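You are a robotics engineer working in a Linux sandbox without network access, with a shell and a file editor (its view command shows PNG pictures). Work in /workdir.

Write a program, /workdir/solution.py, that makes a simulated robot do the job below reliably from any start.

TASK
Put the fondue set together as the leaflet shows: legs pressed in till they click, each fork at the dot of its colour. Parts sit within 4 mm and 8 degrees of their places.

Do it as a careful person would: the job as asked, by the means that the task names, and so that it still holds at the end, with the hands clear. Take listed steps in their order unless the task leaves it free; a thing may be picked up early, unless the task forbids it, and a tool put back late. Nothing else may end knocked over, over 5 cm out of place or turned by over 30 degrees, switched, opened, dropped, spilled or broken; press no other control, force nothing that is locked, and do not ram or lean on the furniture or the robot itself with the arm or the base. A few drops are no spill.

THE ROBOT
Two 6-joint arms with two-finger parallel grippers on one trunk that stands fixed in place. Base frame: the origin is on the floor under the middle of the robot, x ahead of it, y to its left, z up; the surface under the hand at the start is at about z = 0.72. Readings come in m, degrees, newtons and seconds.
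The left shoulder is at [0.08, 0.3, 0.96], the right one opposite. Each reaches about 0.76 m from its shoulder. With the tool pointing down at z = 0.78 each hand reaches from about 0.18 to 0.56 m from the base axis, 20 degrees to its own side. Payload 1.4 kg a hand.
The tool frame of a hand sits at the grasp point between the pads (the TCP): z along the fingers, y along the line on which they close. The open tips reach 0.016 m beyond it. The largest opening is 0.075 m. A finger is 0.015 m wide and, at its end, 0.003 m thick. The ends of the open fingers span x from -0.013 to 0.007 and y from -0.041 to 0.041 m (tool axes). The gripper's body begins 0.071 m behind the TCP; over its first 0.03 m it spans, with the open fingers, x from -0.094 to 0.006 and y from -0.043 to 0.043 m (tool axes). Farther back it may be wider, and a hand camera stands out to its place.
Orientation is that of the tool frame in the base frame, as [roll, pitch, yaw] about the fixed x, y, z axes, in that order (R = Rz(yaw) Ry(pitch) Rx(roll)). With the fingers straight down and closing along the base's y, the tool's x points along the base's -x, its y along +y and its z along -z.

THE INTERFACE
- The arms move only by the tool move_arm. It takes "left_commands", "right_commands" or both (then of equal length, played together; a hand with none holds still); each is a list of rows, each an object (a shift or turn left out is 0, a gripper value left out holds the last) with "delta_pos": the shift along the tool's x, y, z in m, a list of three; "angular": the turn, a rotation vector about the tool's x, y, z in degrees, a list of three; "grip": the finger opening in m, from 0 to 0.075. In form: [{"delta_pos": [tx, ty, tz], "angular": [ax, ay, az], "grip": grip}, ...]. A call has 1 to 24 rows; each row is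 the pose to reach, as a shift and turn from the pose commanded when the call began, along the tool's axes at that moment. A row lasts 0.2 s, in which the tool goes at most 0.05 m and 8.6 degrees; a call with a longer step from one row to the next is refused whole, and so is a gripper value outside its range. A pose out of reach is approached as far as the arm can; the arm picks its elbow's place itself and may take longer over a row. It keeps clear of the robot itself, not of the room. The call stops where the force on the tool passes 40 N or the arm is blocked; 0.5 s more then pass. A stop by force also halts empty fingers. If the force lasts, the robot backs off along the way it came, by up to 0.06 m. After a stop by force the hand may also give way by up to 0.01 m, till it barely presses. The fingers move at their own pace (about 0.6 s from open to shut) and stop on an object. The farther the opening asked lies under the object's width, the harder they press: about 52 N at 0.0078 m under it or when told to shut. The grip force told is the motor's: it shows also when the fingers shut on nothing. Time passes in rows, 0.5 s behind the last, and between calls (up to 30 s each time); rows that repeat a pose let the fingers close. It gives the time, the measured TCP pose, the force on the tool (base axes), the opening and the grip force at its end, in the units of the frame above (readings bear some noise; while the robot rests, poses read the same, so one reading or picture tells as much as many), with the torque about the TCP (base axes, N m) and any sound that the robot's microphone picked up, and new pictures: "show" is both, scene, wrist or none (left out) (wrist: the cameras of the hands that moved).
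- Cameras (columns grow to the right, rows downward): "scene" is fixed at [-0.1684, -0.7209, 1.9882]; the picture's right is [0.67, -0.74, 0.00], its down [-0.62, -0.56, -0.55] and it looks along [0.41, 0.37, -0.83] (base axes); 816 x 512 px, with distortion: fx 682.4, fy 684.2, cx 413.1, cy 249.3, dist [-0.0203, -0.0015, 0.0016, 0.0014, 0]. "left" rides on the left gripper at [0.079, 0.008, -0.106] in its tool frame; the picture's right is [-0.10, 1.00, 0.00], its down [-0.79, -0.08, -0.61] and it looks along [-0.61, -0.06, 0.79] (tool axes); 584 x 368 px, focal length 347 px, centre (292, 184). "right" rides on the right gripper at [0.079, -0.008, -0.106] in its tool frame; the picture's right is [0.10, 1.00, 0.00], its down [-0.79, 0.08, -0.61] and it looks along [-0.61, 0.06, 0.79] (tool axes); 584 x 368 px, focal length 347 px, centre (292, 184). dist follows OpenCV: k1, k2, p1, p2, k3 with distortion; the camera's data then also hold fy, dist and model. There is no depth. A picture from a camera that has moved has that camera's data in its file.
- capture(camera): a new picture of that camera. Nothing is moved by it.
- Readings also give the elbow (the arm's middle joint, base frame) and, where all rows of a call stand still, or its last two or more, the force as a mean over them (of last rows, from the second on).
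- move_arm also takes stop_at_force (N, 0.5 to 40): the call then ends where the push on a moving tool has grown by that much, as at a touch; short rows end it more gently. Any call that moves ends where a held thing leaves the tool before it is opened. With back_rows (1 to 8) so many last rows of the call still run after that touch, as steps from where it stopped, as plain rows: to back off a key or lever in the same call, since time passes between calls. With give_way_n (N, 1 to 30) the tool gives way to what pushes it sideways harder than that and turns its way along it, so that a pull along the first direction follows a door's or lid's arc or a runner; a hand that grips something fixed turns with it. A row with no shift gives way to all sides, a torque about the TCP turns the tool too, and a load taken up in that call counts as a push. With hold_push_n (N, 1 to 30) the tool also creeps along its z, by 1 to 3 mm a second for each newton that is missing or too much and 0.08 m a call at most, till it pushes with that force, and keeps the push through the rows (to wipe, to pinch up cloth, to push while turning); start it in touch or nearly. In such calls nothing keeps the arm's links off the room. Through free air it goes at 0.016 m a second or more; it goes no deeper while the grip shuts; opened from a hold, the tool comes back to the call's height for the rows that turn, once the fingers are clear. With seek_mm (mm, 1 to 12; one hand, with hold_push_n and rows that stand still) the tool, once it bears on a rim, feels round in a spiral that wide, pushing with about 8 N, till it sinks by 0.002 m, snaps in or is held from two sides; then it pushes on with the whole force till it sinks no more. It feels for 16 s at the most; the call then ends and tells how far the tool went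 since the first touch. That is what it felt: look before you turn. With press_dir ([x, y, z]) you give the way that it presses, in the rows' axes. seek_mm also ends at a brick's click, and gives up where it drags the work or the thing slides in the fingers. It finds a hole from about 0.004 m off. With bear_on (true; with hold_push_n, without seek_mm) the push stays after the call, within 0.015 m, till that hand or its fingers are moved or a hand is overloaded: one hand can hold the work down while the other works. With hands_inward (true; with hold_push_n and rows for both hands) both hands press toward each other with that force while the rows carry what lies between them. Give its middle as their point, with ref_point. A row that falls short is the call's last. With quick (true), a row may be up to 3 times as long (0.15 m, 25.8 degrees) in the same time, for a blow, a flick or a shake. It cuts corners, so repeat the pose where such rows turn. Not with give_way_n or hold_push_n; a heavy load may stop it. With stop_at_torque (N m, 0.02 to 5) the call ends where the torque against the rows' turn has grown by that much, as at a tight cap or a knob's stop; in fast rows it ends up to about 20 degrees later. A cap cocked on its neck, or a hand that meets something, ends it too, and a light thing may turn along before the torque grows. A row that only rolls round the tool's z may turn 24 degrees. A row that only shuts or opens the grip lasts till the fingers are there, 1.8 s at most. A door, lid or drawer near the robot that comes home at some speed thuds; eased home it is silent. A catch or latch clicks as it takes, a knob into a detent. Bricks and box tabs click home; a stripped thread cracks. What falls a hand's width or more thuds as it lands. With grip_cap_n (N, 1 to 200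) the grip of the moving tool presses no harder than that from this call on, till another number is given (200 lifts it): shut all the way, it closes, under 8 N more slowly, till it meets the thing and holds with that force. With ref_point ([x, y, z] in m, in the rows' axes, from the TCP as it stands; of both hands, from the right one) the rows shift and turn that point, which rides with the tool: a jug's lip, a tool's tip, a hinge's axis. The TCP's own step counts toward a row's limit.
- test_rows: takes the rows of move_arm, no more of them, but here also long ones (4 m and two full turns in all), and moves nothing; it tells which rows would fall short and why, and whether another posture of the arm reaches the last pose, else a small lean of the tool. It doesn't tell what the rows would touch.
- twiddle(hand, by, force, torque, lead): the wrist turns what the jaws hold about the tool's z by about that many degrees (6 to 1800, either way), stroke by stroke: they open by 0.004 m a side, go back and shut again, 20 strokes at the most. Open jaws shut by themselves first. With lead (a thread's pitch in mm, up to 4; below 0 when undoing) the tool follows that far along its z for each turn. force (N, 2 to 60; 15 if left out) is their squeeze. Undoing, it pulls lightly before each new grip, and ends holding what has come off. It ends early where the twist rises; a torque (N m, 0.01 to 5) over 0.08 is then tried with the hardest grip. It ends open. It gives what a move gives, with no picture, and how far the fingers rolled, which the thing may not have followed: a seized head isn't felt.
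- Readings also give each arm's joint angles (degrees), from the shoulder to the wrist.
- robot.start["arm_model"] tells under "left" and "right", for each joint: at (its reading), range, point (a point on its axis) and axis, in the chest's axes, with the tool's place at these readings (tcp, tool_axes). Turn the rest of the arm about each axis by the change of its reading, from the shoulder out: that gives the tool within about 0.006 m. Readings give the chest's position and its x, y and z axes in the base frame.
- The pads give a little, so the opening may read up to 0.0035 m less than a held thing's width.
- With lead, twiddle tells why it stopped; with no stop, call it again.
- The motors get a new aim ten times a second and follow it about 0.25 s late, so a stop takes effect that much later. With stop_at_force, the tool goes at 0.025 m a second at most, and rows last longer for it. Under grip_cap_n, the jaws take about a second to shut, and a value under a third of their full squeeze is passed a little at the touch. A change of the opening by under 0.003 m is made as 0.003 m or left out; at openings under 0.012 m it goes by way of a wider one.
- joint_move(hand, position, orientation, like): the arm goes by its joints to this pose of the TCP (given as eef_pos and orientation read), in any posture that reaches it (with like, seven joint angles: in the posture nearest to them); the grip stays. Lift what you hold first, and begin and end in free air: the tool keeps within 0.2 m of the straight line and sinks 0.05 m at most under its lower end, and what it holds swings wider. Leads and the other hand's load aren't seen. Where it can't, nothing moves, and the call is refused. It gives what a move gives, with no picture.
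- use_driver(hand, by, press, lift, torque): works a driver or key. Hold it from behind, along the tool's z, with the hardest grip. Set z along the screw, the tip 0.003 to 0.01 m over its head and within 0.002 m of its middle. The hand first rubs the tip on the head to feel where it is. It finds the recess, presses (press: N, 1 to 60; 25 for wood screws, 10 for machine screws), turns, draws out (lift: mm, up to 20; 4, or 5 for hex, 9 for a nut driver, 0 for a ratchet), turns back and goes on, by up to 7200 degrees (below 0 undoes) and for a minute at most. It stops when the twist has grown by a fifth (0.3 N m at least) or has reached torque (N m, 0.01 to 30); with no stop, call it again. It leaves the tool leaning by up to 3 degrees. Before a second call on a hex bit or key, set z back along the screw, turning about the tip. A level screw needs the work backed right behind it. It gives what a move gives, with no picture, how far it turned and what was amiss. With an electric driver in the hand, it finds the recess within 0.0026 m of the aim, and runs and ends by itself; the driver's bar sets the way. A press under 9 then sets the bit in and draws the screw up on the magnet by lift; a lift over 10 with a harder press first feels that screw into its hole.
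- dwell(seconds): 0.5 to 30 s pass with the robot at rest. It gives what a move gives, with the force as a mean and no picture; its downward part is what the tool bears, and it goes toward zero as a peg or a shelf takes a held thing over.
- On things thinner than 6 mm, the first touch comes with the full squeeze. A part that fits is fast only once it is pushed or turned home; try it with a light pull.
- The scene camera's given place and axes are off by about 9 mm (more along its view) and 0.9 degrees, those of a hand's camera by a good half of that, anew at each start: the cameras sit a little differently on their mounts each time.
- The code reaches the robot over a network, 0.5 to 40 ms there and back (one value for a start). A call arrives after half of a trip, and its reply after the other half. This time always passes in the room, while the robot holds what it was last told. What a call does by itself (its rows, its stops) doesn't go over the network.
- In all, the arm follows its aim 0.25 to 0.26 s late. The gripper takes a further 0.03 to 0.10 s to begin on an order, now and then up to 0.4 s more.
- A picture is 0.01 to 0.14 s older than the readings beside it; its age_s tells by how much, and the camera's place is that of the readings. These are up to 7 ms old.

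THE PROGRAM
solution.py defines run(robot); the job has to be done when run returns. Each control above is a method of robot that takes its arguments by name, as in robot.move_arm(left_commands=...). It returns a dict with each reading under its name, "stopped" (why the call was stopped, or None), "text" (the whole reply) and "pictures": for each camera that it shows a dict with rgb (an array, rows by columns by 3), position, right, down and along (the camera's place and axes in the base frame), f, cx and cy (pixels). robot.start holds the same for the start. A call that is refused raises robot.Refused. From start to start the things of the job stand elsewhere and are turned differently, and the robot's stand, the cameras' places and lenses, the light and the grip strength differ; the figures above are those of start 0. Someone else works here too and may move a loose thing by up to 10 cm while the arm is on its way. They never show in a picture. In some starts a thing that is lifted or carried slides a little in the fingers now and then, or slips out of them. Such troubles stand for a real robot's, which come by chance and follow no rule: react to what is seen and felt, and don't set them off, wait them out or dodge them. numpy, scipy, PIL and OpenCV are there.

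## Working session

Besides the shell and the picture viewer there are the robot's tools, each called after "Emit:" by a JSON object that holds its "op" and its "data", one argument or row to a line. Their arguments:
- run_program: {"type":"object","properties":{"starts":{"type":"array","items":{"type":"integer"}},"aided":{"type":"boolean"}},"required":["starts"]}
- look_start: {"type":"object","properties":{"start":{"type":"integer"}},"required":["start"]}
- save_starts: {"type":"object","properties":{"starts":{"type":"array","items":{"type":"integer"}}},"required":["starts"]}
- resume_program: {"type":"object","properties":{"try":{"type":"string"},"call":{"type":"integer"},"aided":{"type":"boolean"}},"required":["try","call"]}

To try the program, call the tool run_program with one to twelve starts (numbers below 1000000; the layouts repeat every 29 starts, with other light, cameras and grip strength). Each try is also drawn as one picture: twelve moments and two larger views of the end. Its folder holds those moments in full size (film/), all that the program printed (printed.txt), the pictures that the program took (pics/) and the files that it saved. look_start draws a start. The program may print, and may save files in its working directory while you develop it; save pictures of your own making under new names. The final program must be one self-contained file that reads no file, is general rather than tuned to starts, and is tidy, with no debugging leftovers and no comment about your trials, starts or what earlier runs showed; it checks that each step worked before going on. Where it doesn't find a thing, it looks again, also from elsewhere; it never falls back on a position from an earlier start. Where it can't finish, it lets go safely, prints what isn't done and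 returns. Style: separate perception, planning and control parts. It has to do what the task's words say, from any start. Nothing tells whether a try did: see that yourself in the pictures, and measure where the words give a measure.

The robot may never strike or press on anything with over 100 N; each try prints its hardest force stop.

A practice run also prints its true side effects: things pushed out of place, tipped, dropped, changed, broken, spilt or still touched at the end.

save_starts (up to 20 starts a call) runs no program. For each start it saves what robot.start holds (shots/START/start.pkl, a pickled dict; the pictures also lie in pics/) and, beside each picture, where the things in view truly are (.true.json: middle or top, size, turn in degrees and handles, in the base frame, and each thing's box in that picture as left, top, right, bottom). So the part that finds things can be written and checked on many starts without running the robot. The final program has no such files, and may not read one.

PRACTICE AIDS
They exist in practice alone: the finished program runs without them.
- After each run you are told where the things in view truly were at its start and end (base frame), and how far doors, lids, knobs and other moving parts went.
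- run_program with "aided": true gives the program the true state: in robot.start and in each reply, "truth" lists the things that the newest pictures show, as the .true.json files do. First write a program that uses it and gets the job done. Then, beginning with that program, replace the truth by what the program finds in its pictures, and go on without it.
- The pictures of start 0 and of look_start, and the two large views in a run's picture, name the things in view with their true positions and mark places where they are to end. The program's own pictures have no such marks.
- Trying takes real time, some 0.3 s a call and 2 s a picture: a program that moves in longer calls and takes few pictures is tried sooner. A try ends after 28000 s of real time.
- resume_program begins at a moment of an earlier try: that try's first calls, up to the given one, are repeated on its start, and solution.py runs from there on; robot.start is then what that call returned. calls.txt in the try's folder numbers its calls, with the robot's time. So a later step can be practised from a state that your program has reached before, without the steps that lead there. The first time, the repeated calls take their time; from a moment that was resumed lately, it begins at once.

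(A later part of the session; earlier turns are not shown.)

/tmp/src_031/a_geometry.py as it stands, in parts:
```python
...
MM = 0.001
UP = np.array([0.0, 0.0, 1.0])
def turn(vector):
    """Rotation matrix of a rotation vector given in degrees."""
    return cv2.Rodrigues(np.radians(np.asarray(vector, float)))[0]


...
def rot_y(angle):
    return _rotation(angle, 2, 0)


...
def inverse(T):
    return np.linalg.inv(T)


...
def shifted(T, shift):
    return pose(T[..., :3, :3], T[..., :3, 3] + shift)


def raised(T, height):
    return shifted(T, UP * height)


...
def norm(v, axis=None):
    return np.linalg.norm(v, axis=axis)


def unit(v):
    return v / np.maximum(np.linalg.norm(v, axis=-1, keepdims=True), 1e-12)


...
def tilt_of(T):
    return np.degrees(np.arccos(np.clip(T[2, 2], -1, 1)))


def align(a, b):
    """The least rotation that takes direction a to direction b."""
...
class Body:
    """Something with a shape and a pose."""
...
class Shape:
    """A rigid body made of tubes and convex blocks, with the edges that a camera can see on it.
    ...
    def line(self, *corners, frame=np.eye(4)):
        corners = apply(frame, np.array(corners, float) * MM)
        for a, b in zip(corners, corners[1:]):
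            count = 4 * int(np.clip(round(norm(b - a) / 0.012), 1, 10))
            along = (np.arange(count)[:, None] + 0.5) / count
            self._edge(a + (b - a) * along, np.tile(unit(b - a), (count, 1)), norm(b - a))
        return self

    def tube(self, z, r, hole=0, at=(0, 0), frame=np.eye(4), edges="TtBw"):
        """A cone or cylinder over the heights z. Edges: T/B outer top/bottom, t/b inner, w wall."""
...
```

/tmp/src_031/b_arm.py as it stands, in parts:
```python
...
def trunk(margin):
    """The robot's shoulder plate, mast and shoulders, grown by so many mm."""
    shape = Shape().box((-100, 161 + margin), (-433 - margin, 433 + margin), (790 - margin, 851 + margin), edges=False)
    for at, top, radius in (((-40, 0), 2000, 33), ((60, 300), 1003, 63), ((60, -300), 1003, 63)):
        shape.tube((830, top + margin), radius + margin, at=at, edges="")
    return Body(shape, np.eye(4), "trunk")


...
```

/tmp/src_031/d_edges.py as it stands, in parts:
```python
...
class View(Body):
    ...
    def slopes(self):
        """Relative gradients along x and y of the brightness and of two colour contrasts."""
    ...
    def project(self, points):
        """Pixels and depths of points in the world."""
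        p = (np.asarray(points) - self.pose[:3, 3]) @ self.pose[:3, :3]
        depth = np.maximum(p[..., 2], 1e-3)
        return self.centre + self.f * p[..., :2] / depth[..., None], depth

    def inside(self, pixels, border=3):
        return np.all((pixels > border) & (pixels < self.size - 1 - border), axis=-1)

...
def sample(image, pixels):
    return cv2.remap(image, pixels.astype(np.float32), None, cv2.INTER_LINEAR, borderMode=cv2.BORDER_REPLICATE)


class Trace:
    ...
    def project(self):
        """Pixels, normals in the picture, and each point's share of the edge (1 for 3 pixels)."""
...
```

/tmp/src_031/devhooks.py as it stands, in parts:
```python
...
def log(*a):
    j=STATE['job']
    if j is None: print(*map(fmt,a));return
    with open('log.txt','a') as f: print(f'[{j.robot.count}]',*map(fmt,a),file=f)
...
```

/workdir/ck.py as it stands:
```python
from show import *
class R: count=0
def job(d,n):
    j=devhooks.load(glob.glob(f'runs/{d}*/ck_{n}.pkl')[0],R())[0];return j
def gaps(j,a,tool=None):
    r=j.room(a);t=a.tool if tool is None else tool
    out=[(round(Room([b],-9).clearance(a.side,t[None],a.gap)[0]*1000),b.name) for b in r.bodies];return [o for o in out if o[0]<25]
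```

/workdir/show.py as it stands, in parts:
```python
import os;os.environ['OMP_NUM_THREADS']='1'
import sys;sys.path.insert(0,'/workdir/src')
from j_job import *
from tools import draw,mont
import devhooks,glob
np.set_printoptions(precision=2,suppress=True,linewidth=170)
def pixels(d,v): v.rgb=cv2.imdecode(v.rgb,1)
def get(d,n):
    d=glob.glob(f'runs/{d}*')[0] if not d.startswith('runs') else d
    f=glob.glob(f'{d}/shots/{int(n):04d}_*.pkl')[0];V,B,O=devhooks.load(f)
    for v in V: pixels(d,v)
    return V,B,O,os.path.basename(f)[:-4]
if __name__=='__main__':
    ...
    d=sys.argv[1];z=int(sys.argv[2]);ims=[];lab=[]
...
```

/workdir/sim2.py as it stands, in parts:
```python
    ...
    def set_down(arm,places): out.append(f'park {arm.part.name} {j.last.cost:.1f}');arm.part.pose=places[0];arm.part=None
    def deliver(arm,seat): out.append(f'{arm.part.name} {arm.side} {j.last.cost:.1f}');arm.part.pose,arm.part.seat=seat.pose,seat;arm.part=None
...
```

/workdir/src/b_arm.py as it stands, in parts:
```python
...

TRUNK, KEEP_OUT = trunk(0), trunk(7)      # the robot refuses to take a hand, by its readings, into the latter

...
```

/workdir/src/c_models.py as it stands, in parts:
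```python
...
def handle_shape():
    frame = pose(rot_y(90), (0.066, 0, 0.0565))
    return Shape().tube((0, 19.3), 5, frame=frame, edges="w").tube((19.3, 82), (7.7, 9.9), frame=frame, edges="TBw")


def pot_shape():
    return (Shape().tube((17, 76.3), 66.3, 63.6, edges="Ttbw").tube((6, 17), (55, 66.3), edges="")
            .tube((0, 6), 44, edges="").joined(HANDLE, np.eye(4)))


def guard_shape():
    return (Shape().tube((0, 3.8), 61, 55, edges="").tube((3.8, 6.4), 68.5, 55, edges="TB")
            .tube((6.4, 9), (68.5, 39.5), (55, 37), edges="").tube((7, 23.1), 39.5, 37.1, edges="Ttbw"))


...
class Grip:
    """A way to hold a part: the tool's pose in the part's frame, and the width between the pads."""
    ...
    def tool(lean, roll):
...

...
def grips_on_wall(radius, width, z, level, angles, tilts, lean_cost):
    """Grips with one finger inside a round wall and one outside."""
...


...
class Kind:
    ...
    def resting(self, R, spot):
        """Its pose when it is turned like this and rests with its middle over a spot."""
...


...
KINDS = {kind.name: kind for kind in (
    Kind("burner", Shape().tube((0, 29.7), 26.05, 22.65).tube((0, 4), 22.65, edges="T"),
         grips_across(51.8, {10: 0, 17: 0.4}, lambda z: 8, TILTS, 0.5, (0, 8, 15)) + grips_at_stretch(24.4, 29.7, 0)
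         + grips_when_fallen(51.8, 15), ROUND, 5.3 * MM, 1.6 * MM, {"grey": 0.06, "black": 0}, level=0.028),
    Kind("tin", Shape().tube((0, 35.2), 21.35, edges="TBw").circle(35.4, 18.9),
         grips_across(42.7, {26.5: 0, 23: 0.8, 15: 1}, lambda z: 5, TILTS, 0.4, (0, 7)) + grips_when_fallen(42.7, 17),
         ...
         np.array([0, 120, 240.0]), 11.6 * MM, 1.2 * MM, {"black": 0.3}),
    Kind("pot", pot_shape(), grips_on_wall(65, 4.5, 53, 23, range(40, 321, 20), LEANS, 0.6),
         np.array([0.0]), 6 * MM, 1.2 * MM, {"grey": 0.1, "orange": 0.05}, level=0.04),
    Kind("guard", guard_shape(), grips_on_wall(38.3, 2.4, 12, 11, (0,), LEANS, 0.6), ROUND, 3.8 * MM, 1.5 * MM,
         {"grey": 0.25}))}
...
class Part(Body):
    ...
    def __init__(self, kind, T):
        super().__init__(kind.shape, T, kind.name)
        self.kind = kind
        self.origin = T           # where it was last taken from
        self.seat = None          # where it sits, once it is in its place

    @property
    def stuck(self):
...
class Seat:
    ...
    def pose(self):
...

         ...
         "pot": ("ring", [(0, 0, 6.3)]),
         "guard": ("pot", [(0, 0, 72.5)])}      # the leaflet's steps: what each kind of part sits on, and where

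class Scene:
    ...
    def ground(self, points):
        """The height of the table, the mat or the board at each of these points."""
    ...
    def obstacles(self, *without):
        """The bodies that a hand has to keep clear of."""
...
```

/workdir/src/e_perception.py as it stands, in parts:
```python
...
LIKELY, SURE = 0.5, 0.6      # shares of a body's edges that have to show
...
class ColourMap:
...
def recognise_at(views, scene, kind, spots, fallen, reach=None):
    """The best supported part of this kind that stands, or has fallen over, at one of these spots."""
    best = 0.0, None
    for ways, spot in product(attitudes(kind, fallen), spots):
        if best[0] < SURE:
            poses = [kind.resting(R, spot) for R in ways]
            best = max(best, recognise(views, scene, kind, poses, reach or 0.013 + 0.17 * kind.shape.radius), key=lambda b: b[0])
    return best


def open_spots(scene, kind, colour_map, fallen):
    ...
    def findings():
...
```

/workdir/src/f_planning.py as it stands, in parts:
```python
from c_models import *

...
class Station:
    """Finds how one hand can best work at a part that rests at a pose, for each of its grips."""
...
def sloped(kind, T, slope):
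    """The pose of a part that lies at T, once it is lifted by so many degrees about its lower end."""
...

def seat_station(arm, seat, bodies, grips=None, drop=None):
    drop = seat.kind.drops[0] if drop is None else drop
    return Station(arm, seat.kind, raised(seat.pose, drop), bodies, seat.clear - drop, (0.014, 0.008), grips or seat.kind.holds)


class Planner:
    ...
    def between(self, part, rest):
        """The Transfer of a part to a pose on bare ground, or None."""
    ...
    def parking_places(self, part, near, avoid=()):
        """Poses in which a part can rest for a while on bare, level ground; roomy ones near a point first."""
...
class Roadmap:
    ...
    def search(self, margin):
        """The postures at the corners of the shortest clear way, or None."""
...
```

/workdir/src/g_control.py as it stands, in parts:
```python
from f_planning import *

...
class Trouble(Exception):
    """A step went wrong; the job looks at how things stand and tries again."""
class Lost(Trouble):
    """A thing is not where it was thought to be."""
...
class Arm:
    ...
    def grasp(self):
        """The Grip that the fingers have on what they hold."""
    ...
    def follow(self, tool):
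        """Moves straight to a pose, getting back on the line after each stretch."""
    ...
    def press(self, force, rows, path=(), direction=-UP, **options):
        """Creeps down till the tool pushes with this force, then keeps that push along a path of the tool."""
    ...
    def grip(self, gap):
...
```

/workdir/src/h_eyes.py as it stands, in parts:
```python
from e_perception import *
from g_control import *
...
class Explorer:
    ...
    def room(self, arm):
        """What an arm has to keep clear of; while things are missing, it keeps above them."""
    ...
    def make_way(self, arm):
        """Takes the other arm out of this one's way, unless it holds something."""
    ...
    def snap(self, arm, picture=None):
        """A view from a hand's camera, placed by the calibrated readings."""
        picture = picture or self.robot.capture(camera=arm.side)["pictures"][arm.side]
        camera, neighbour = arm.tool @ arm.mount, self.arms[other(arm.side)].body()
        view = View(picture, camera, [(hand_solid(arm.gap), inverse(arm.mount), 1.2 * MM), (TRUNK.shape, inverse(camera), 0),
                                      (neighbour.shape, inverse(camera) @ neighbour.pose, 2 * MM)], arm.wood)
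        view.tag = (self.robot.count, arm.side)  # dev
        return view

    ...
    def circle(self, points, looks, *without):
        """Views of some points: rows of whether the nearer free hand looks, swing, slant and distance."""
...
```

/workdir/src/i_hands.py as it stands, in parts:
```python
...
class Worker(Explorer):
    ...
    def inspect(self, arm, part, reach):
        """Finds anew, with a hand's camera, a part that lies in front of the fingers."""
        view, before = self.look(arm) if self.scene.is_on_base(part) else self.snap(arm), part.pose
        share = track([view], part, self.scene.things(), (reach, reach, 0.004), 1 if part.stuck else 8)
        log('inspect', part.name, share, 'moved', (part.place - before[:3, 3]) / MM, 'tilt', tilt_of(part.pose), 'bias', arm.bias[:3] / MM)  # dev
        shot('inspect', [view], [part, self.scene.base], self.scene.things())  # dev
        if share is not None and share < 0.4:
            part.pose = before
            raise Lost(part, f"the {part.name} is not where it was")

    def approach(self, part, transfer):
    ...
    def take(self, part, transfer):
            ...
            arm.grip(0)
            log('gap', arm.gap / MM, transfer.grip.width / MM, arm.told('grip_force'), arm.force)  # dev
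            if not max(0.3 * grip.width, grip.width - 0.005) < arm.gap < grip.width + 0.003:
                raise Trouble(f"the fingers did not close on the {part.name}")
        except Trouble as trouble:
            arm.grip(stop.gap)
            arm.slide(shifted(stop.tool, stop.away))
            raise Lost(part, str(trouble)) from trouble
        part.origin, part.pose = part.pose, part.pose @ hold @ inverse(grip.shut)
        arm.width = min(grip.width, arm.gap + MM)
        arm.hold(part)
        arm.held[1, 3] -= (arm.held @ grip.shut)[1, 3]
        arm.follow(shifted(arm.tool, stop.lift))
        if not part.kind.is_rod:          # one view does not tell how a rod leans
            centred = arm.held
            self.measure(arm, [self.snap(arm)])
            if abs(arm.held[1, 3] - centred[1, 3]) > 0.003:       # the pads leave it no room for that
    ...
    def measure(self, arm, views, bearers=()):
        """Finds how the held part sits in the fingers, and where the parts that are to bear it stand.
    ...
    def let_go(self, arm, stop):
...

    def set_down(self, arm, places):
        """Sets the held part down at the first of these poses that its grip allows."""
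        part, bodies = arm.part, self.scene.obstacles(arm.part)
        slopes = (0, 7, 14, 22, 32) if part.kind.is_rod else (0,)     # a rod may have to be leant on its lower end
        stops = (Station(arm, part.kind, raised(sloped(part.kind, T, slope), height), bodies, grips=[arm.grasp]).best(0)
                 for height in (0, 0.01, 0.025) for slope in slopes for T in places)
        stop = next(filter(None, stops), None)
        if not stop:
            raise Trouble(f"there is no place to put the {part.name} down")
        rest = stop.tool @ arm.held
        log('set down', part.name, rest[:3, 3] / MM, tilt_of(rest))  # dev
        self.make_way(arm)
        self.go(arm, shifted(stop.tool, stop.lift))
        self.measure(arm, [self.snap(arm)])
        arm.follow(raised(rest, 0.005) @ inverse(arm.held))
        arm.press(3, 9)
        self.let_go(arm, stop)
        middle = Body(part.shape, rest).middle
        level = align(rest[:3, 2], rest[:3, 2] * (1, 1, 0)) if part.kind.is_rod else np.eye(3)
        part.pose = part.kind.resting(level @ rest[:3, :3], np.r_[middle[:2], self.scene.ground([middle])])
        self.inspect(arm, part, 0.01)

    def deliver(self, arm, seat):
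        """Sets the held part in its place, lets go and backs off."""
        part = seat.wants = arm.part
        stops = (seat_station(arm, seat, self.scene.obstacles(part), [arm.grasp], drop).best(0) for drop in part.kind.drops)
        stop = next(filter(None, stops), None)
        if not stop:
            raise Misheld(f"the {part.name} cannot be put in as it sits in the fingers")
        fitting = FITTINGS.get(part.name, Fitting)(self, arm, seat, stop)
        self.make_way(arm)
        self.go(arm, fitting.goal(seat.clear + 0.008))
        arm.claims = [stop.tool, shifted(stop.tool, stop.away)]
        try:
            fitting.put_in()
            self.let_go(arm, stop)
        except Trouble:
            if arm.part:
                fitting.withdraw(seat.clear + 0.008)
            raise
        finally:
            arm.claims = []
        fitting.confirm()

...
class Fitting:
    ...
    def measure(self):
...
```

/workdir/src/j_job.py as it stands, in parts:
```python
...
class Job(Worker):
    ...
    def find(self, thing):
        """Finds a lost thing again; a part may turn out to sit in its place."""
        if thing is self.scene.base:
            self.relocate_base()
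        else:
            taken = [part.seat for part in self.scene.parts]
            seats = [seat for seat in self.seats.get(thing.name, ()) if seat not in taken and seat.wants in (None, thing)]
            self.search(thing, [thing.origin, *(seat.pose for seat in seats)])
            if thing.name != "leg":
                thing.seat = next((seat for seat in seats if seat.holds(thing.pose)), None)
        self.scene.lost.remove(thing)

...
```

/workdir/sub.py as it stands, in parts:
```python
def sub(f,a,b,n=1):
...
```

View /workdir/v/a.png

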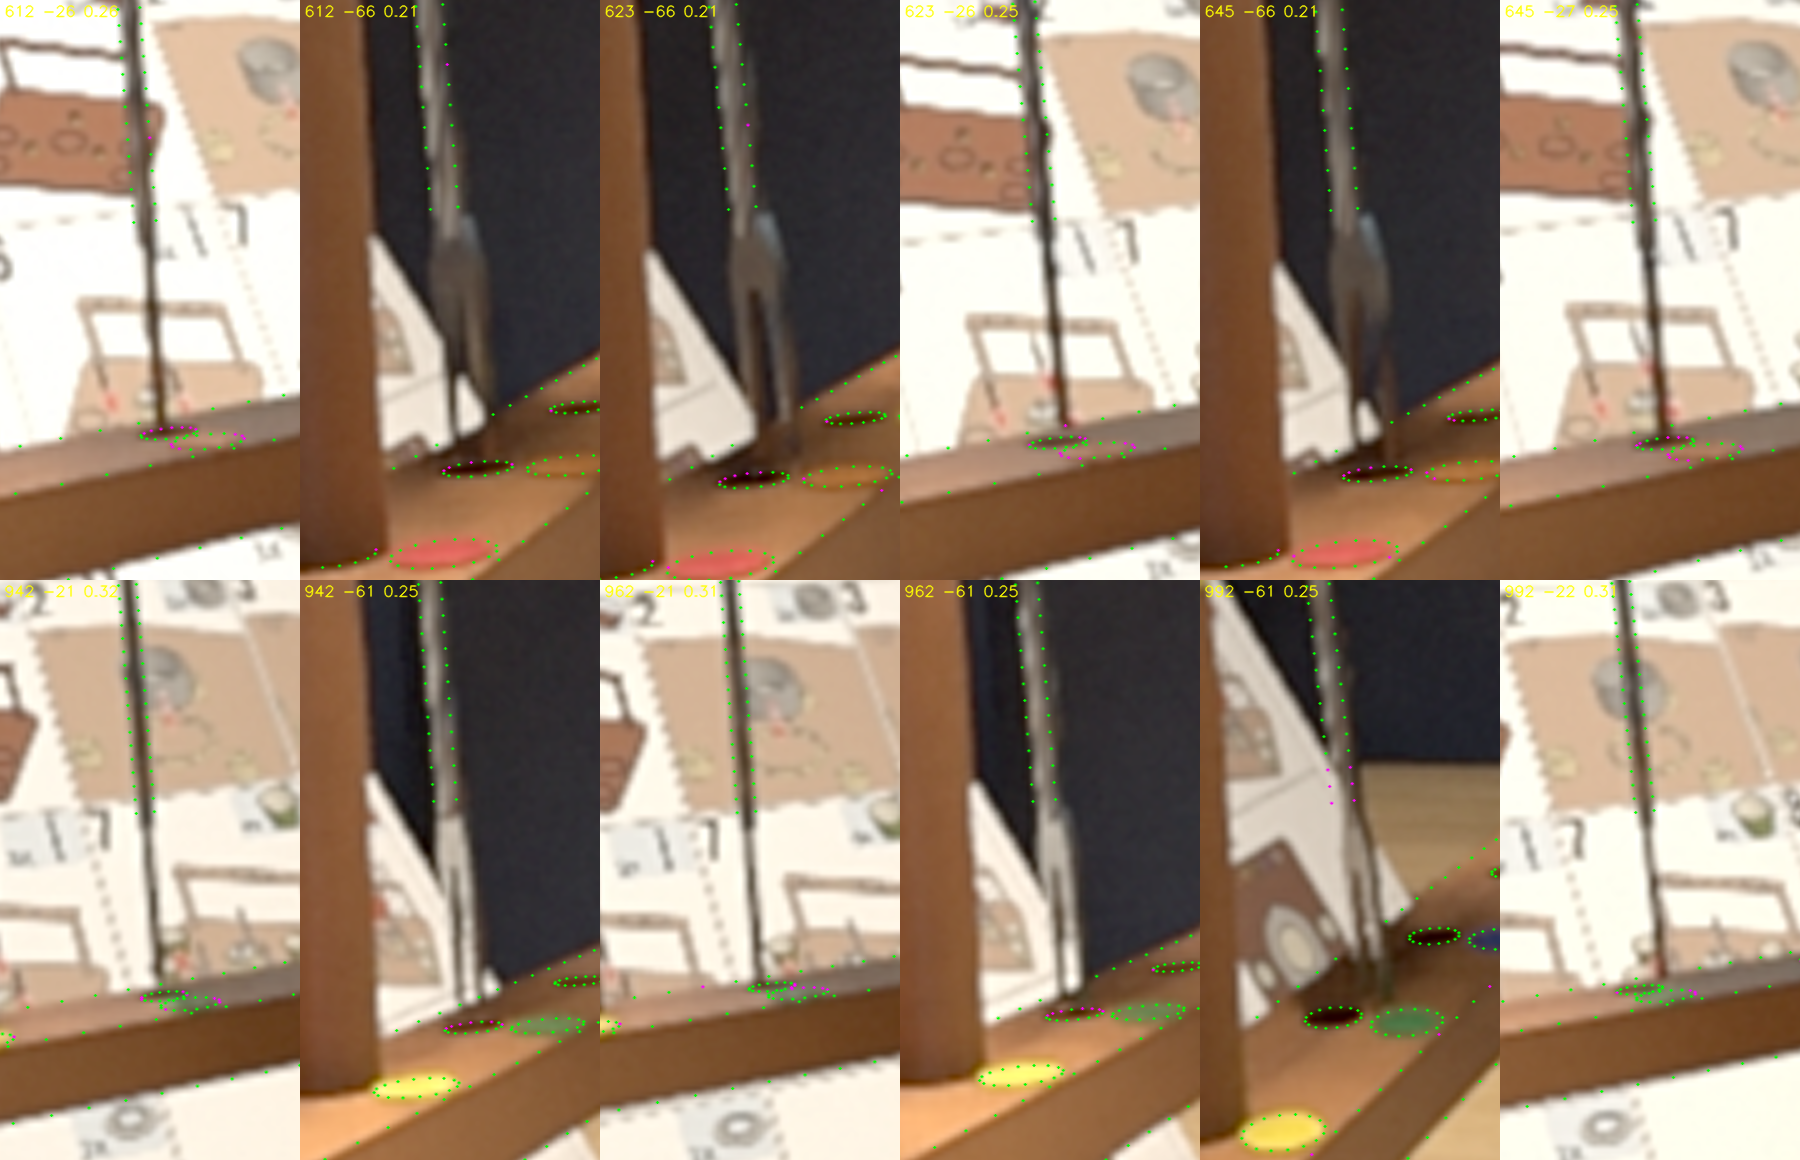

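```bash
cd /workdir; cp -r src /tmp/src_032; cat sub.py; python3 - <<'E'
from sub import *
sub('c_models','''    frame = pose(rot_y(90), (0.066, 0, 0.0565))
    return Shape().tube((0, 19.3), 5, frame=frame, edges="w").tube((19.3, 82), (7.7, 9.9), frame=frame, edges="TBw")''',
'''    frame = pose(rot_y(90), (0.066, 0, 0.0555))
    return Shape().tube((0, 19.4), 5, frame=frame, edges="w").tube((19.4, 82.7), (7.7, 10.2), frame=frame, edges="TBw")''')
sub('c_models','tube((17, 76.3), 66.3, 63.6, edges="Ttbw").tube((6, 17), (55, 66.3), edges="")','tube((16.5, 76.3), 66.15, 63.2, edges="Ttbw").tube((6, 16.5), (55, 66.15), edges="")')
sub('c_models','''    return (Shape().tube((0, 3.8), 61, 55, edges="").tube((3.8, 6.4), 68.5, 55, edges="TB")
            .tube((6.4, 9), (68.5, 39.5), (55, 37), edges="").tube((7, 23.1), 39.5, 37.1, edges="Ttbw"))''',
'''    return (Shape().tube((0, 6.4), 61, 55, edges="").tube((6.4, 9.6), 68.4, 37.1, edges="TB")
            .tube((6.6, 24.8), 40.2, 37.1, edges="Ttbw").circle(10.8, 40.25))''')
sub('c_models','grips_on_wall(38.3, 2.4, 12, 11, (0,), LEANS, 0.6), ROUND, 3.8 * MM, 1.5 * MM','grips_on_wall(38.7, 2.8, 14, 11, (0,), LEANS, 0.6), ROUND, 6.4 * MM, 1.5 * MM')
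sub('c_models','[(0, 0, 72.5)]','[(0, 0, 70.4)]')
sub('c_models','grips_on_wall(65, 4.5,','grips_on_wall(64.7, 4.5,')
E
cat > t34.py <<'E'
from show import *
# plate edge
ims=[]
for n in (440,455,470,474,491):
    V,B,O,name=get('032_start158',n);v=V[0]
    best=[]
    for dx in np.arange(-4,12,.5):
        b=Body(Shape().line((161+dx,-433,851),(161+dx,-200,851),(161+dx,0,851),(161+dx,100,851),(161+dx,140,851),(161+dx,180,851),(161+dx,220,851),(161+dx,433,851)),np.eye(4))
        P=b.shape.points;px=v.project(P)[0];ok=v.inside(px)&(v.project(P)[1]>.01)
        g=norm(sample(v.slopes[1],px[ok][:,None]).astype(float),axis=-1).mean() if ok.any() else 0;best.append((g,dx))
    print(n,v.place*1000,max(best))
E
python3 t34.py
```

```text
def sub(f,a,b,n=1):
    f='/workdir/src/'+f+'.py';s=open(f).read();assert a in s,(f,a);open(f,'w').write(s.replace(a,b,n))
def between(f,a,b,new):
    "replace from marker a up to (not including) marker b (None: end)"
    f='/workdir/src/'+f+'.py';s=open(f).read();i=s.index(a);j=s.index(b,i+1) if b else len(s);open(f,'w').write(s[:i]+new+s[j:])
440 [127.94 172.64 914.77] (np.float64(1304.825136854884), np.float64(4.5))
455 [126.34 174.92 915.43] (np.float64(1524.3196464640619), np.float64(5.0))
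470 [154.93 178.82 922.82] (np.float64(1821.237148505918), np.float64(1.5))
474 [145.16 174.74 892.26] (np.float64(984.9669811196305), np.float64(3.0))
491 [127.67 160.89 916.6 ] (np.float64(1899.6866923000962), np.float64(5.0))
```

```bash
cd /workdir; python3 - <<'E'
from sub import *
sub('b_arm','TRUNK, KEEP_OUT = trunk(0), trunk(7)','TRUNK, KEEP_OUT = trunk(2), trunk(7)')
sub('h_eyes','(TRUNK.shape, inverse(camera), 0)','(TRUNK.shape, inverse(camera), 4 * MM)')
# F3
sub('c_models','''        self.seat = None          # where it sits, once it is in its place
''','''        self.seat = None          # where it sits, once it is in its place
        self.is_dim = False       # whether a search has shown it just where a single look had missed it
''')
sub('i_hands','''            part.pose = before
            raise Lost(part, f"the {part.name} is not where it was")''','''            part.pose = before
            if not part.is_dim:
                raise Lost(part, f"the {part.name} is not where it was")''')
sub('i_hands','''        part.origin, part.pose = part.pose, part.pose @ hold @ inverse(grip.shut)''','''        part.origin, part.pose, part.is_dim = part.pose, part.pose @ hold @ inverse(grip.shut), False''')
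sub('j_job','''            self.search(thing, [thing.origin, *(seat.pose for seat in seats)])
''','''            before = thing.middle
            self.search(thing, [thing.origin, *(seat.pose for seat in seats)])
            thing.is_dim = norm(thing.middle - before) < 0.005
''')
# F4
sub('e_perception','''    best = 0.0, None
    for share, part in findings():
        if share > best[0]:
            best = share, part.pose
        if share > SURE:
            break
    return best
''','''    best, spot = (0.0, None), np.inf
    for share, part in findings():
        if share and share > best[0] + 0.12 * (norm(part.middle - spot) < 0.025):     # at one spot the likelier way counts more
            best, spot = (share, part.pose), part.middle
        if best[0] > SURE:
            break
    return best
''')
# F1
between('i_hands','    def set_down(self','    def deliver(self','''    def set_down(self, arm, places):
        """Sets the held part down at the first of these poses that its grip allows; if need be, on a slant."""
        part, stop = arm.part, rest_stop(arm, places, self.scene.obstacles(arm.part))
        if not stop:
            raise Trouble(f"there is no place to put the {part.name} down")
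        rest = stop.tool @ arm.held
        log('set down', part.name, rest[:3, 3] / MM, tilt_of(rest))  # dev
        self.make_way(arm)
        self.go(arm, shifted(stop.tool, stop.lift))
        self.measure(arm, [self.snap(arm)])
        arm.follow(raised(rest, 0.005) @ inverse(arm.held))
        arm.press(3, 9)
        self.let_go(arm, stop)
        middle, axis = Body(part.shape, rest).middle, rest[:3, 2]
        level = align(axis, UP if tilt_of(rest) < 45 else axis * (1, 1, 0))
        part.pose = part.kind.resting(level @ rest[:3, :3], np.r_[middle[:2], self.scene.ground([middle])])
        self.inspect(arm, part, 0.01)

''')
sub('f_planning','''def seat_station(''','''def rest_stop(arm, places, bodies):
    """The Stop at which a hand can leave its part at one of these poses, or None. A slant gives the hand more room."""
    kind, pivot = arm.part.kind, arm.held[1, :3] * (1, 1, 0)
    for height, slope, T in product((0, 0.01, 0.025), (0, 7, 14, 22, 32), places):
        if tilt_of(T) > 45:
            T, slants = sloped(kind, T, slope), [np.eye(4)]
        else:
            slants = [kind.resting(turn(unit(pivot) * angle), np.zeros(3)) for angle in {slope, -slope}]
        for slant in slants:
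            stop = Station(arm, kind, raised(T, height), bodies, grips=[Grip(slant @ arm.grasp.tool, arm.width, 0.0)]).best(0)
            if stop:
                return stop
    return None


def seat_station(''')
E
python3 - <<'E'
from ck import *
import time
for d,n in (('032_start163',543),('032_start160',226)):
    j=job(d,n);a=j.arms['right'];a.part.kind=KINDS[a.part.name];t=time.time()
    P=j.planner.parking_places(a.part,a.part.middle);s=rest_stop(a,P,j.scene.obstacles(a.part));print(time.time()-t,s and ((s.tool@a.held)[:3,3],tilt_of(s.tool@a.held),180-tilt_of(s.tool),s.cost), 180-tilt_of(inverse(a.held)))
E
sed -n '/^def sloped/,/^def rest_stop/p' src/f_planning.py; sed -n '/^def align/,/^def /p' src/a_geometry.py
```

```text
def sloped(kind, T, slope):
    """The pose of a part that lies at T, once it is lifted by so many degrees about its lower end."""
    foot, R = apply(T, UP * kind.shape.bounds[0, 2]), turn(np.cross(T[:3, 2], UP) * slope)
    return pose(R, foot - R @ foot) @ T


def seat_station(arm, seat, bodies, grips=None, drop=None):
    drop = seat.kind.drops[0] if drop is None else drop
    return Station(arm, seat.kind, raised(seat.pose, drop), bodies, seat.clear - drop, (0.014, 0.008), grips or seat.kind.holds)


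class Planner:
    """Chooses which hand brings which part where."""

    EASY = 3.0            # a transfer that costs more is not made if there is a better way
    RELAY = 1.5           # what it costs to put a part down and take it up again

    def __init__(self, arms, scene):
        self.arms, self.scene = list(arms), scene
        self.tried = []           # the part, hand and grip of each transfer so far; a second try had better differ

    def sources(self, part, *gone):
        """How each hand can take a part where it lies, once some other things are gone."""
        stations = [Station(arm, part.kind, part.pose, self.scene.obstacles(part, *gone), part.stuck) for arm in self.arms]
        for station, (moved, side, grip) in product(stations, self.tried):
            if moved is part and side == station.arm.side:
                station.surcharges += [0.1 + 0.4 * (apart(grip.tool, g.tool)[1] < 8) for g in station.grips]
        return stations

    def effort(self, part, *gone):
        """What it costs to take a part at all."""
        sources = self.sources(part, *gone)
        transfer = best_transfer(sources, sources)
        return (transfer.cost + transfer.grip.cost) / 2 if transfer else np.inf

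    def direct(self, seats, part=None):
        """The part for the first of these seats, chosen so that the others can follow, and its Transfer or None."""
        parts = [seats[0].wants or part] if seats[0].wants or part else self.scene.loose(seats[0].kind.name)
        sources, transfers = [self.sources(part) for part in parts], []
        for n, seat in enumerate(seats[:len(parts)]):
            bodies = self.scene.obstacles(*parts) + [Body(seat.kind.shape, earlier.pose) for earlier in seats[:n]]
            targets = [seat_station(arm, seat, bodies) for arm in self.arms]
            transfers.append([best_transfer(source, targets) for source in sources])
        costs = [[min(transfer.cost if transfer else np.inf, 2 * self.EASY) for transfer in row] for row in transfers]
        costs[0] = np.multiply(costs[0], 1.3)       # the easy ones first: that makes room for the others
        k = linear_sum_assignment(costs)[1][0]
        return parts[k], transfers[0][k]

    def between(self, part, rest):
        """The Transfer of a part to a pose on bare ground, or None."""
        return best_transfer(self.sources(part), self.stations(part, rest, part.kind.holds))

    def stations(self, part, rest, grips):
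        return [Station(arm, part.kind, rest, self.scene.obstacles(part), grips=grips) for arm in self.arms]

    def parking_places(self, part, near, avoid=()):
        """Poses in which a part can rest for a while on bare, level ground; roomy ones near a point first."""
        scene, kind = self.scene, part.kind
        spots = lattice((0.18, 0.42, 0), 0.03) + (0.43, scene.base.place[1] + 0.03, 0)
        spots[:, 2] = scene.ground(spots)
        room = Room([*scene.things(part), *avoid], -np.inf)
        ways = [] if kind.is_rod else list(rot_z([0] if kind.is_round else np.arange(0, 360 / len(kind.turns), 40)))
        if kind.is_rod or tilt_of(part.pose) > 50:
            ways += [rot_z(yaw) @ rot_y(90) for yaw in range(0, 360, 45)]
        places = []
        for R in ways:
            poses = np.array([kind.resting(R, spot) for spot in spots])
            skins = apply(poses, kind.shape.skin[::max(1, len(kind.shape.skin) // 40)])
            under = scene.ground((spots[:, None] + 1.25 * (skins - spots[:, None])).reshape(-1, 3)).reshape(len(spots), -1)
            space = room.gaps(np.insert(skins, 3, 0.035, axis=2)).min(1) + 0.035
            on_table = TABLE_TOP.distance(apply(inverse(scene.rack.pose), spots)) <= 0
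            worth = np.where((np.ptp(under, axis=1) < MM) & (space > 0.012) & on_table,
                             space - 0.1 * norm(spots - near, axis=1), -np.inf)
            for _ in range(max(2, 8 // len(ways))):
                k = worth.argmax()
                if np.isfinite(worth[k]):
                    places.append((worth[k], poses[k]))
                worth[norm(spots - spots[k], axis=1) < 0.08] = -np.inf
        return [T for _, T in sorted(places, key=lambda place: -place[0])]

    def relay(self, part, seat=None, limit=np.inf, avoid=()):
        """The Transfer to a parking place, chosen so that the part can well go on from there to its seat; or None."""
        sources, bodies, best = self.sources(part), self.scene.obstacles(part), None
        targets = seat and [seat_station(arm, seat, bodies) for arm in self.arms]
        for T in self.parking_places(part, (part.middle + self.scene.base.place) / 2, avoid):
            middles = self.stations(part, T, part.kind.grips)
            first = best_transfer(sources, self.stations(part, T, part.kind.holds), limit)
            second = first and best_transfer(middles, targets or middles, limit - first.cost)
            if second:
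                best, limit = first, first.cost + second.cost - 0.3
        return best

    def blocker(self, part):
        """The loose part, if any, that is worth moving to lessen the effort of taking this one."""
        effort = self.effort(part)
        neighbours = [body for body in self.scene.loose() if effort > self.EASY and body is not part and not body.stuck
                      and norm(body.middle - part.middle) < 0.15 + body.shape.radius]
        efforts = [self.effort(part, body) for body in neighbours]
        return neighbours[np.argmin(efforts)] if min(efforts, default=np.inf) < effort - self.RELAY else None

    def haul(self, goal):
        """The arm, and its tool's pose on the base, that can best drag the base to a pose by a socket or a leg."""
        scene, options = self.scene, []
        way = np.array([between(scene.base.pose, goal, share) for share in np.linspace(0, 1, 6)])
        room, rest = Room(scene.obstacles()), Room(scene.things(*scene.assembly()), -np.inf)
        gaps = rest.gaps(np.insert(apply(way, BASE.skin), 3, 0, axis=2)).min(1)
        if gaps.min() < min(0.008, gaps[0] - MM):
            return None
        for at, tilt, azimuth in product(SOCKETS, (10, 25, 40), range(0, 360, 15)):
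            has_leg = any(part.seat and part.seat.at[:2] == at for part in scene.named("leg"))
            hold = pinch((*at, BOARD + (40 if has_leg else 3.5)), azimuth, tilt, 8)
            for arm in self.arms:
                q, slack = solve(arm.side, way @ hold)
                if slack.min() > 3 * SLACK:
                    lever = np.cross(scene.base.pose[:3, :2] @ at * MM, unit(goal[:3, 3] - scene.base.place))[2]
                    options.append((posture_cost(q, slack).max() + 10 * abs(lever) + has_leg, arm, hold))
        for _, arm, hold in sorted(options, key=lambda option: option[0]):
            approach = scene.base.pose @ hold @ pose(p=np.linspace((0, 0, 0), (0, 0, -0.04), 4))
            if (room.clearance(arm.side, approach, 0.04).min() > 0.003 and all(map(arm.reaches, way @ hold))
                    and rest.clearance(arm.side, way @ hold, 0.04).min() > 0.008):
                return arm, hold
        return None

    def base_aside(self, part):
        """The pose, if any, to which it is worth dragging the base to lessen the effort of taking a part."""
        scene, start, effort = self.scene, self.scene.base.pose, self.effort(part)
        if effort < self.EASY or scene.ground([part.middle])[0] > MAT + MM:       # what lies on the base would ride along
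            return None
        least, best = self.effort(part, *scene.assembly()), (effort - self.RELAY, None)
        shifts = lattice((0.12, 0.06, 0), (0.02, 0.02, 1))
        for shift in sorted(shifts[shifts[:, 0] <= 0], key=norm)[1:]:
            if least + 10 * norm(shift) < best[0] and self.haul(shifted(start, shift)):
                scene.move_base(shifted(start, shift))
                best = min(best, (self.effort(part) + 10 * norm(shift), shift), key=lambda b: b[0])
                scene.move_base(start)
        spares = () if best[1] is None else (0.012, 0.006, 0)         # it will not stop just where it should
        return next(filter(self.haul, (shifted(start, best[1] + unit(best[1]) * spare) for spare in spares)), None)


def detours(side, start, goal):
    """Joint angles through which a way from one pose to another might lead."""
    poses = []
    middle = forward(side, (solve(side, start)[0] + solve(side, goal)[0]) / 2)[0]
    for T in (start, goal, middle):
        inward = -heading(bearing(T[:3, 3] - SHOULDER[side]))
        poses += [shifted(T, UP * up + inward * back) for up in (0.025, 0.06, 0.11, 0.17) for back in (0, 0.04, 0.11)]
        poses += [shifted(T, UP * up - inward * 0.05) for up in (0.04, 0.11, 0.17)]
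        poses += [shifted(T, -T[:3, 2] * back) for back in (0.04, 0.09)]
        poses += [pose(attitude(bearing(-inward), 30), SHOULDER[side] - inward * out + UP * 0.07) for out in (0.33, 0.45)]
    q, slack = solve(side, np.array(poses))
    return q[slack > SLACK]


def creep_out(arm, reading, tool, room, load):
    """Joint angles along a chain of short steps that leads from a tight spot up into the open."""
    dice, chain = np.random.default_rng(0), []
    for _ in range(9):
        shifts, turns = dice.normal(0, 0.013, (150, 3)) + UP * 0.012, Rotation.from_rotvec(dice.normal(0, 0.05, (150, 3)))
        q, slack = solve(arm.side, pose(turns.as_matrix() @ reading[:3, :3], reading[:3, 3] + shifts))
        tools = pose(turns.as_matrix() @ tool[:3, :3], tool[:3, 3] + shifts)[slack > SLACK][:50]
        if not len(tools):
            break
        k = np.argmax(0.03 * np.log(np.clip(room.clearance(arm.side, tools, arm.gap, load), 1e-5, 0.022)) + tools[:, 2, 3])
        chain.append(q[slack > SLACK][k])
        tool, reading = tools[k], forward(arm.side, chain[-1])[0]
    return np.reshape(chain, (-1, 6))


class Roadmap:
    """Postures of an arm, the first two being the ends of a way, and the search for that way among them."""

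    def __init__(self, arm, q, tools, room, load, cruise):
        self.side, self.gap, self.q, self.room, self.load, self.cruise = arm.side, arm.gap, q, room, load, cruise
        nodes = forward(arm.side, q)[0]
        self.ends, self.own = nodes[:2], arm.own
        self.errors = np.array([step_between(node, tool) for node, tool in zip(nodes, tools)])
        self.at_ends = room.clearance(arm.side, tools[:2], arm.gap, load)
        self.own_at_ends = min(self.own.clearance(arm.side, self.ends, arm.gap).min() - MM, 0.004)
        self.lengths = norm(nodes[:, None, :3, 3] - nodes[:, :3, 3], axis=2) + 0.0015 * np.abs(q[:, None] - q).max(2)

    def is_clear(self, a, b, margin):
        """Whether a leg keeps the margin and the cruising height; near the ends it may be tighter and lower."""
        share = np.linspace(0, 1, 3 + int(self.lengths[a, b] / 0.018))[:, None]
        read = forward(self.side, self.q[a] + (self.q[b] - self.q[a]) * share)[0]
        error = self.errors[a] + (self.errors[b] - self.errors[a]) * share
        tools = pose(Rotation.from_rotvec(error[:, 3:]).as_matrix() @ read[:, :3, :3], read[:, :3, 3] + error[:, :3])
        offsets = read[:, None, :3, 3] - self.ends[:, :3, 3]
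        lowest = self.ends[:, 2, 3] + self.errors[:2, 2] + 0.6 * norm(offsets[..., :2], axis=2) - 0.008
        least, gone = np.minimum(self.at_ends * 0.7, self.at_ends - MM), norm(offsets, axis=2)
        needed = np.maximum(least + 10 * margin * gone, np.minimum(least + 0.3 * gone, MM))
        return ((tools[:, 2, 3] >= np.minimum(lowest.min(1), self.cruise)).all()
                and (self.room.clearance(self.side, tools, self.gap, self.load) >= np.minimum(needed.min(1), margin)).all()
                and (self.own.clearance(self.side, read, self.gap) >= self.own_at_ends).all())

    def search(self, margin):
        """The postures at the corners of the shortest clear way, or None."""
        costs, passed = self.lengths + 0.05, set()
        for _ in range(300):
            before = dijkstra(costs, indices=1, return_predecessors=True)[1]
            if before[0] < 0:
                break
            way = [0]
            while way[-1] != 1:
                way.append(before[way[-1]])
            for a, b in sorted(set(zip(way, way[1:])) - passed, key=min):
                if not self.is_clear(a, b, margin):
                    costs[a, b] = costs[b, a] = 0
                    break
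                passed.add((a, b))
            else:
                return self.q[way]
        return None


def route(arm, start, goal, room, load=None, cruise=0.81):
    """The joint angles at the corners of a clear way from the tool's pose to another, or None."""
    ends = np.array([arm.reading, arm.reading_for(goal)])
    q = np.vstack([solve(arm.side, ends)[0], detours(arm.side, *ends)])
    for margin, is_tight in ((0.02, False), (0.014, True), (0.009, False), (0.005, False)):
        if is_tight:
            q = np.vstack([q, *(creep_out(arm, reading, tool, room, load) for reading, tool in zip(ends, (start, goal)))])
        tools = np.array([start, *(arm.truth_for(T) for T in forward(arm.side, q[1:])[0])])
        clearances = room.clearance(arm.side, tools, arm.gap, load)
        free = clearances >= min(0.7 * clearances[:2].min(), clearances[:2].min() - MM, margin)
        corners = Roadmap(arm, q[free], tools[free], room, load, cruise).search(margin)
        if corners is not None:
            return corners
    return None


SIGHT = unit(np.array([-0.42, 0, 0.907]))     # the middle of what the fingers leave free, in the tool's axes


def viewpoints(arm, points, room, distance, direction, screens=(), unlike=None):
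    """Poses from which the hand's camera sees most of some points, about from this distance and in this direction.

    With unlike, the place of another view, they are chosen to be well to the side of that.
    """
    side, target = arm.side, points.mean(0)
    out = bearing(target - SHOULDER[side])
    swing, tilt, far = np.array(list(product(range(-70, 71, 10), range(-30, 71, 10), (0.85, 1, 1.2, 1.45, 1.8)))).T
    R = attitude(out + swing, tilt)
    cameras = target - R @ SIGHT * (distance * far)[:, None]
    tools = pose(R, cameras - R @ arm.mount[:3, 3])
    q, slack = solve(side, tools)
    costs = posture_cost(q, np.maximum(slack, 0)) + 12 * np.log(far) ** 2 + 12 * (1 - R @ SIGHT @ unit(direction))
    if unlike is not None:
        costs += 6 * np.exp(-(wrap(bearing(cameras - target) - bearing(unlike - target)) / 22) ** 2)
    found = []
    for k in np.argsort(costs):
        if len(found) >= 3 and costs[k] > sorted(found)[2][0]:
            break
        if slack[k] > SLACK + 3 and room.clearance(side, tools[k:k + 1], arm.gap)[0] > 0.02 and arm.reaches(tools[k], arm.gap):
            hidden = np.zeros(len(points), bool)
            for body in screens:
                back = inverse(body.pose)
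                hidden |= body.shape.hides(apply(back, cameras[k]), apply(back, points))
            if not hidden.all():
                found.append((costs[k] + 8 * hidden.mean(), k))
    return [tools[k] for _, k in sorted(found)[:3]]


def looking(azimuth, slant):
    """The direction of a look that slants from straight down toward the azimuth."""
    return heading(azimuth) * np.sin(np.radians(slant)) - UP * np.cos(np.radians(slant))
def align(a, b):
    """The least rotation that takes direction a to direction b."""
    a, b = unit(np.asarray(a, float)), unit(np.asarray(b, float))
    axis = np.cross(a, b)
    if norm(axis) < 1e-9:
        return np.eye(3) if a @ b > 0 else turn(180 * unit(np.cross(a, [0.3, 0.5, 0.8])))
    return turn(unit(axis) * np.degrees(np.arctan2(norm(axis), a @ b)))


def lattice(reach, step, axes=np.eye(3)):Traceback (most recent call last):
  File "<stdin>", line 20, in <module>
  File "/workdir/sub.py", line 2, in sub
    f='/workdir/src/'+f+'.py';s=open(f).read();assert a in s,(f,a);open(f,'w').write(s.replace(a,b,n))
                                                      ^^^^^^
AssertionError: ('/workdir/src/e_perception.py', '    best = 0.0, None\n    for share, part in findings():\n        if share > best[0]:\n            best = share, part.pose\n        if share > SURE:\n            break\n    return best\n')
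Traceback (most recent call last):
  File "<stdin>", line 5, in <module>
NameError: name 'rest_stop' is not defined
```

```bash
cd /workdir; grep -n -A8 'for share, part in findings' src/e_perception.py | cut -c1-140; python3 - <<'E'
from sub import *
sub('e_perception','''    best = 0.0, None
    for share, part in findings():''','''    best, spot = (0.0, None), np.inf
    for share, part in findings():''')
sub('e_perception','''        if share > best[0]:
            best = share, part.pose
        if share > SURE:
            break
''','''        if share and share > best[0] + 0.12 * (norm(part.middle - spot) < 0.025):     # at one spot the likelier way counts more
            best, spot = (share, part.pose), part.middle
        if best[0] > SURE:
            break
''')
# F1
between('i_hands','    def set_down(self','    def deliver(self','''    def set_down(self, arm, places):
        """Sets the held part down at the first of these poses that its grip allows."""
        part, stop = arm.part, rest_stop(arm, places, self.scene.obstacles(arm.part))
        if not stop:
            raise Trouble(f"there is no place to put the {part.name} down")
        rest = stop.tool @ arm.held
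        log('set down', part.name, rest[:3, 3] / MM, tilt_of(rest))  # dev
        self.make_way(arm)
        self.go(arm, shifted(stop.tool, stop.lift))
        self.measure(arm, [self.snap(arm)])
        arm.follow(raised(rest, 0.005) @ inverse(arm.held))
        arm.press(3, 9)
        self.let_go(arm, stop)
        middle, axis = Body(part.shape, rest).middle, rest[:3, 2]
        level = align(axis, UP if tilt_of(rest) < 45 else axis * (1, 1, 0))
        part.pose = part.kind.resting(level @ rest[:3, :3], np.r_[middle[:2], self.scene.ground([middle])])
        self.inspect(arm, part, 0.01)

''')
sub('f_planning','''def seat_station(''','''def rest_stop(arm, places, bodies):
    """The Stop at which a hand can leave its part at one of these poses, or None. A slant gives the hand more room."""
    kind, pivot = arm.part.kind, unit(arm.held[1, :3] * (1, 1, 0))
    for height, slope, T in product((0, 0.01, 0.025), (0, 7, 14, 22, 32), places):
        if tilt_of(T) > 45:
            T, slants = sloped(kind, T, slope), [np.eye(4)]
        else:
            slants = [pose(R, -UP * (kind.shape.skin @ R[2]).min()) for R in (turn(pivot * a) for a in {slope, -slope})]
        for slant in slants:
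            grip = Grip(slant @ arm.grasp.tool, arm.width, 0.0)
            stop = Station(arm, kind, raised(T, height), bodies, grips=[grip]).best(0)
            if stop:
                return stop
    return None


def seat_station(''')
E
python3 - <<'E'
from ck import *
import time
for d,n in (('032_start163',543),('032_start160',226)):
    j=job(d,n);a=j.arms['right'];a.part.kind=KINDS[a.part.name];t=time.time()
    P=j.planner.parking_places(a.part,a.part.middle);s=rest_stop(a,P,j.scene.obstacles(a.part));print(time.time()-t,s and ((s.tool@a.held)[:3,3],tilt_of(s.tool@a.held),180-tilt_of(s.tool),s.cost), 180-tilt_of(inverse(a.held)))
E
```

```text
314:    for share, part in findings():
315-        log('  finding', share, part and part.place / MM, part and tilt_of(part.pose))  # dev
316-        if share > best[0]:
317-            best = share, part.pose
318-        if share > SURE:
319-            break
320-    return best
321-
322-
0.8275861740112305 (array([0.34, 0.12, 0.73]), np.float64(14.0), np.float64(64.29026517706696), np.float64(1.0030765888936524)) 78.28953077528128
0.5281276702880859 (array([ 0.61, -0.03,  0.73]), np.float64(14.000000000000053), np.float64(55.41184499296945), np.float64(0.5035889462503454)) 69.40742113089622
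```

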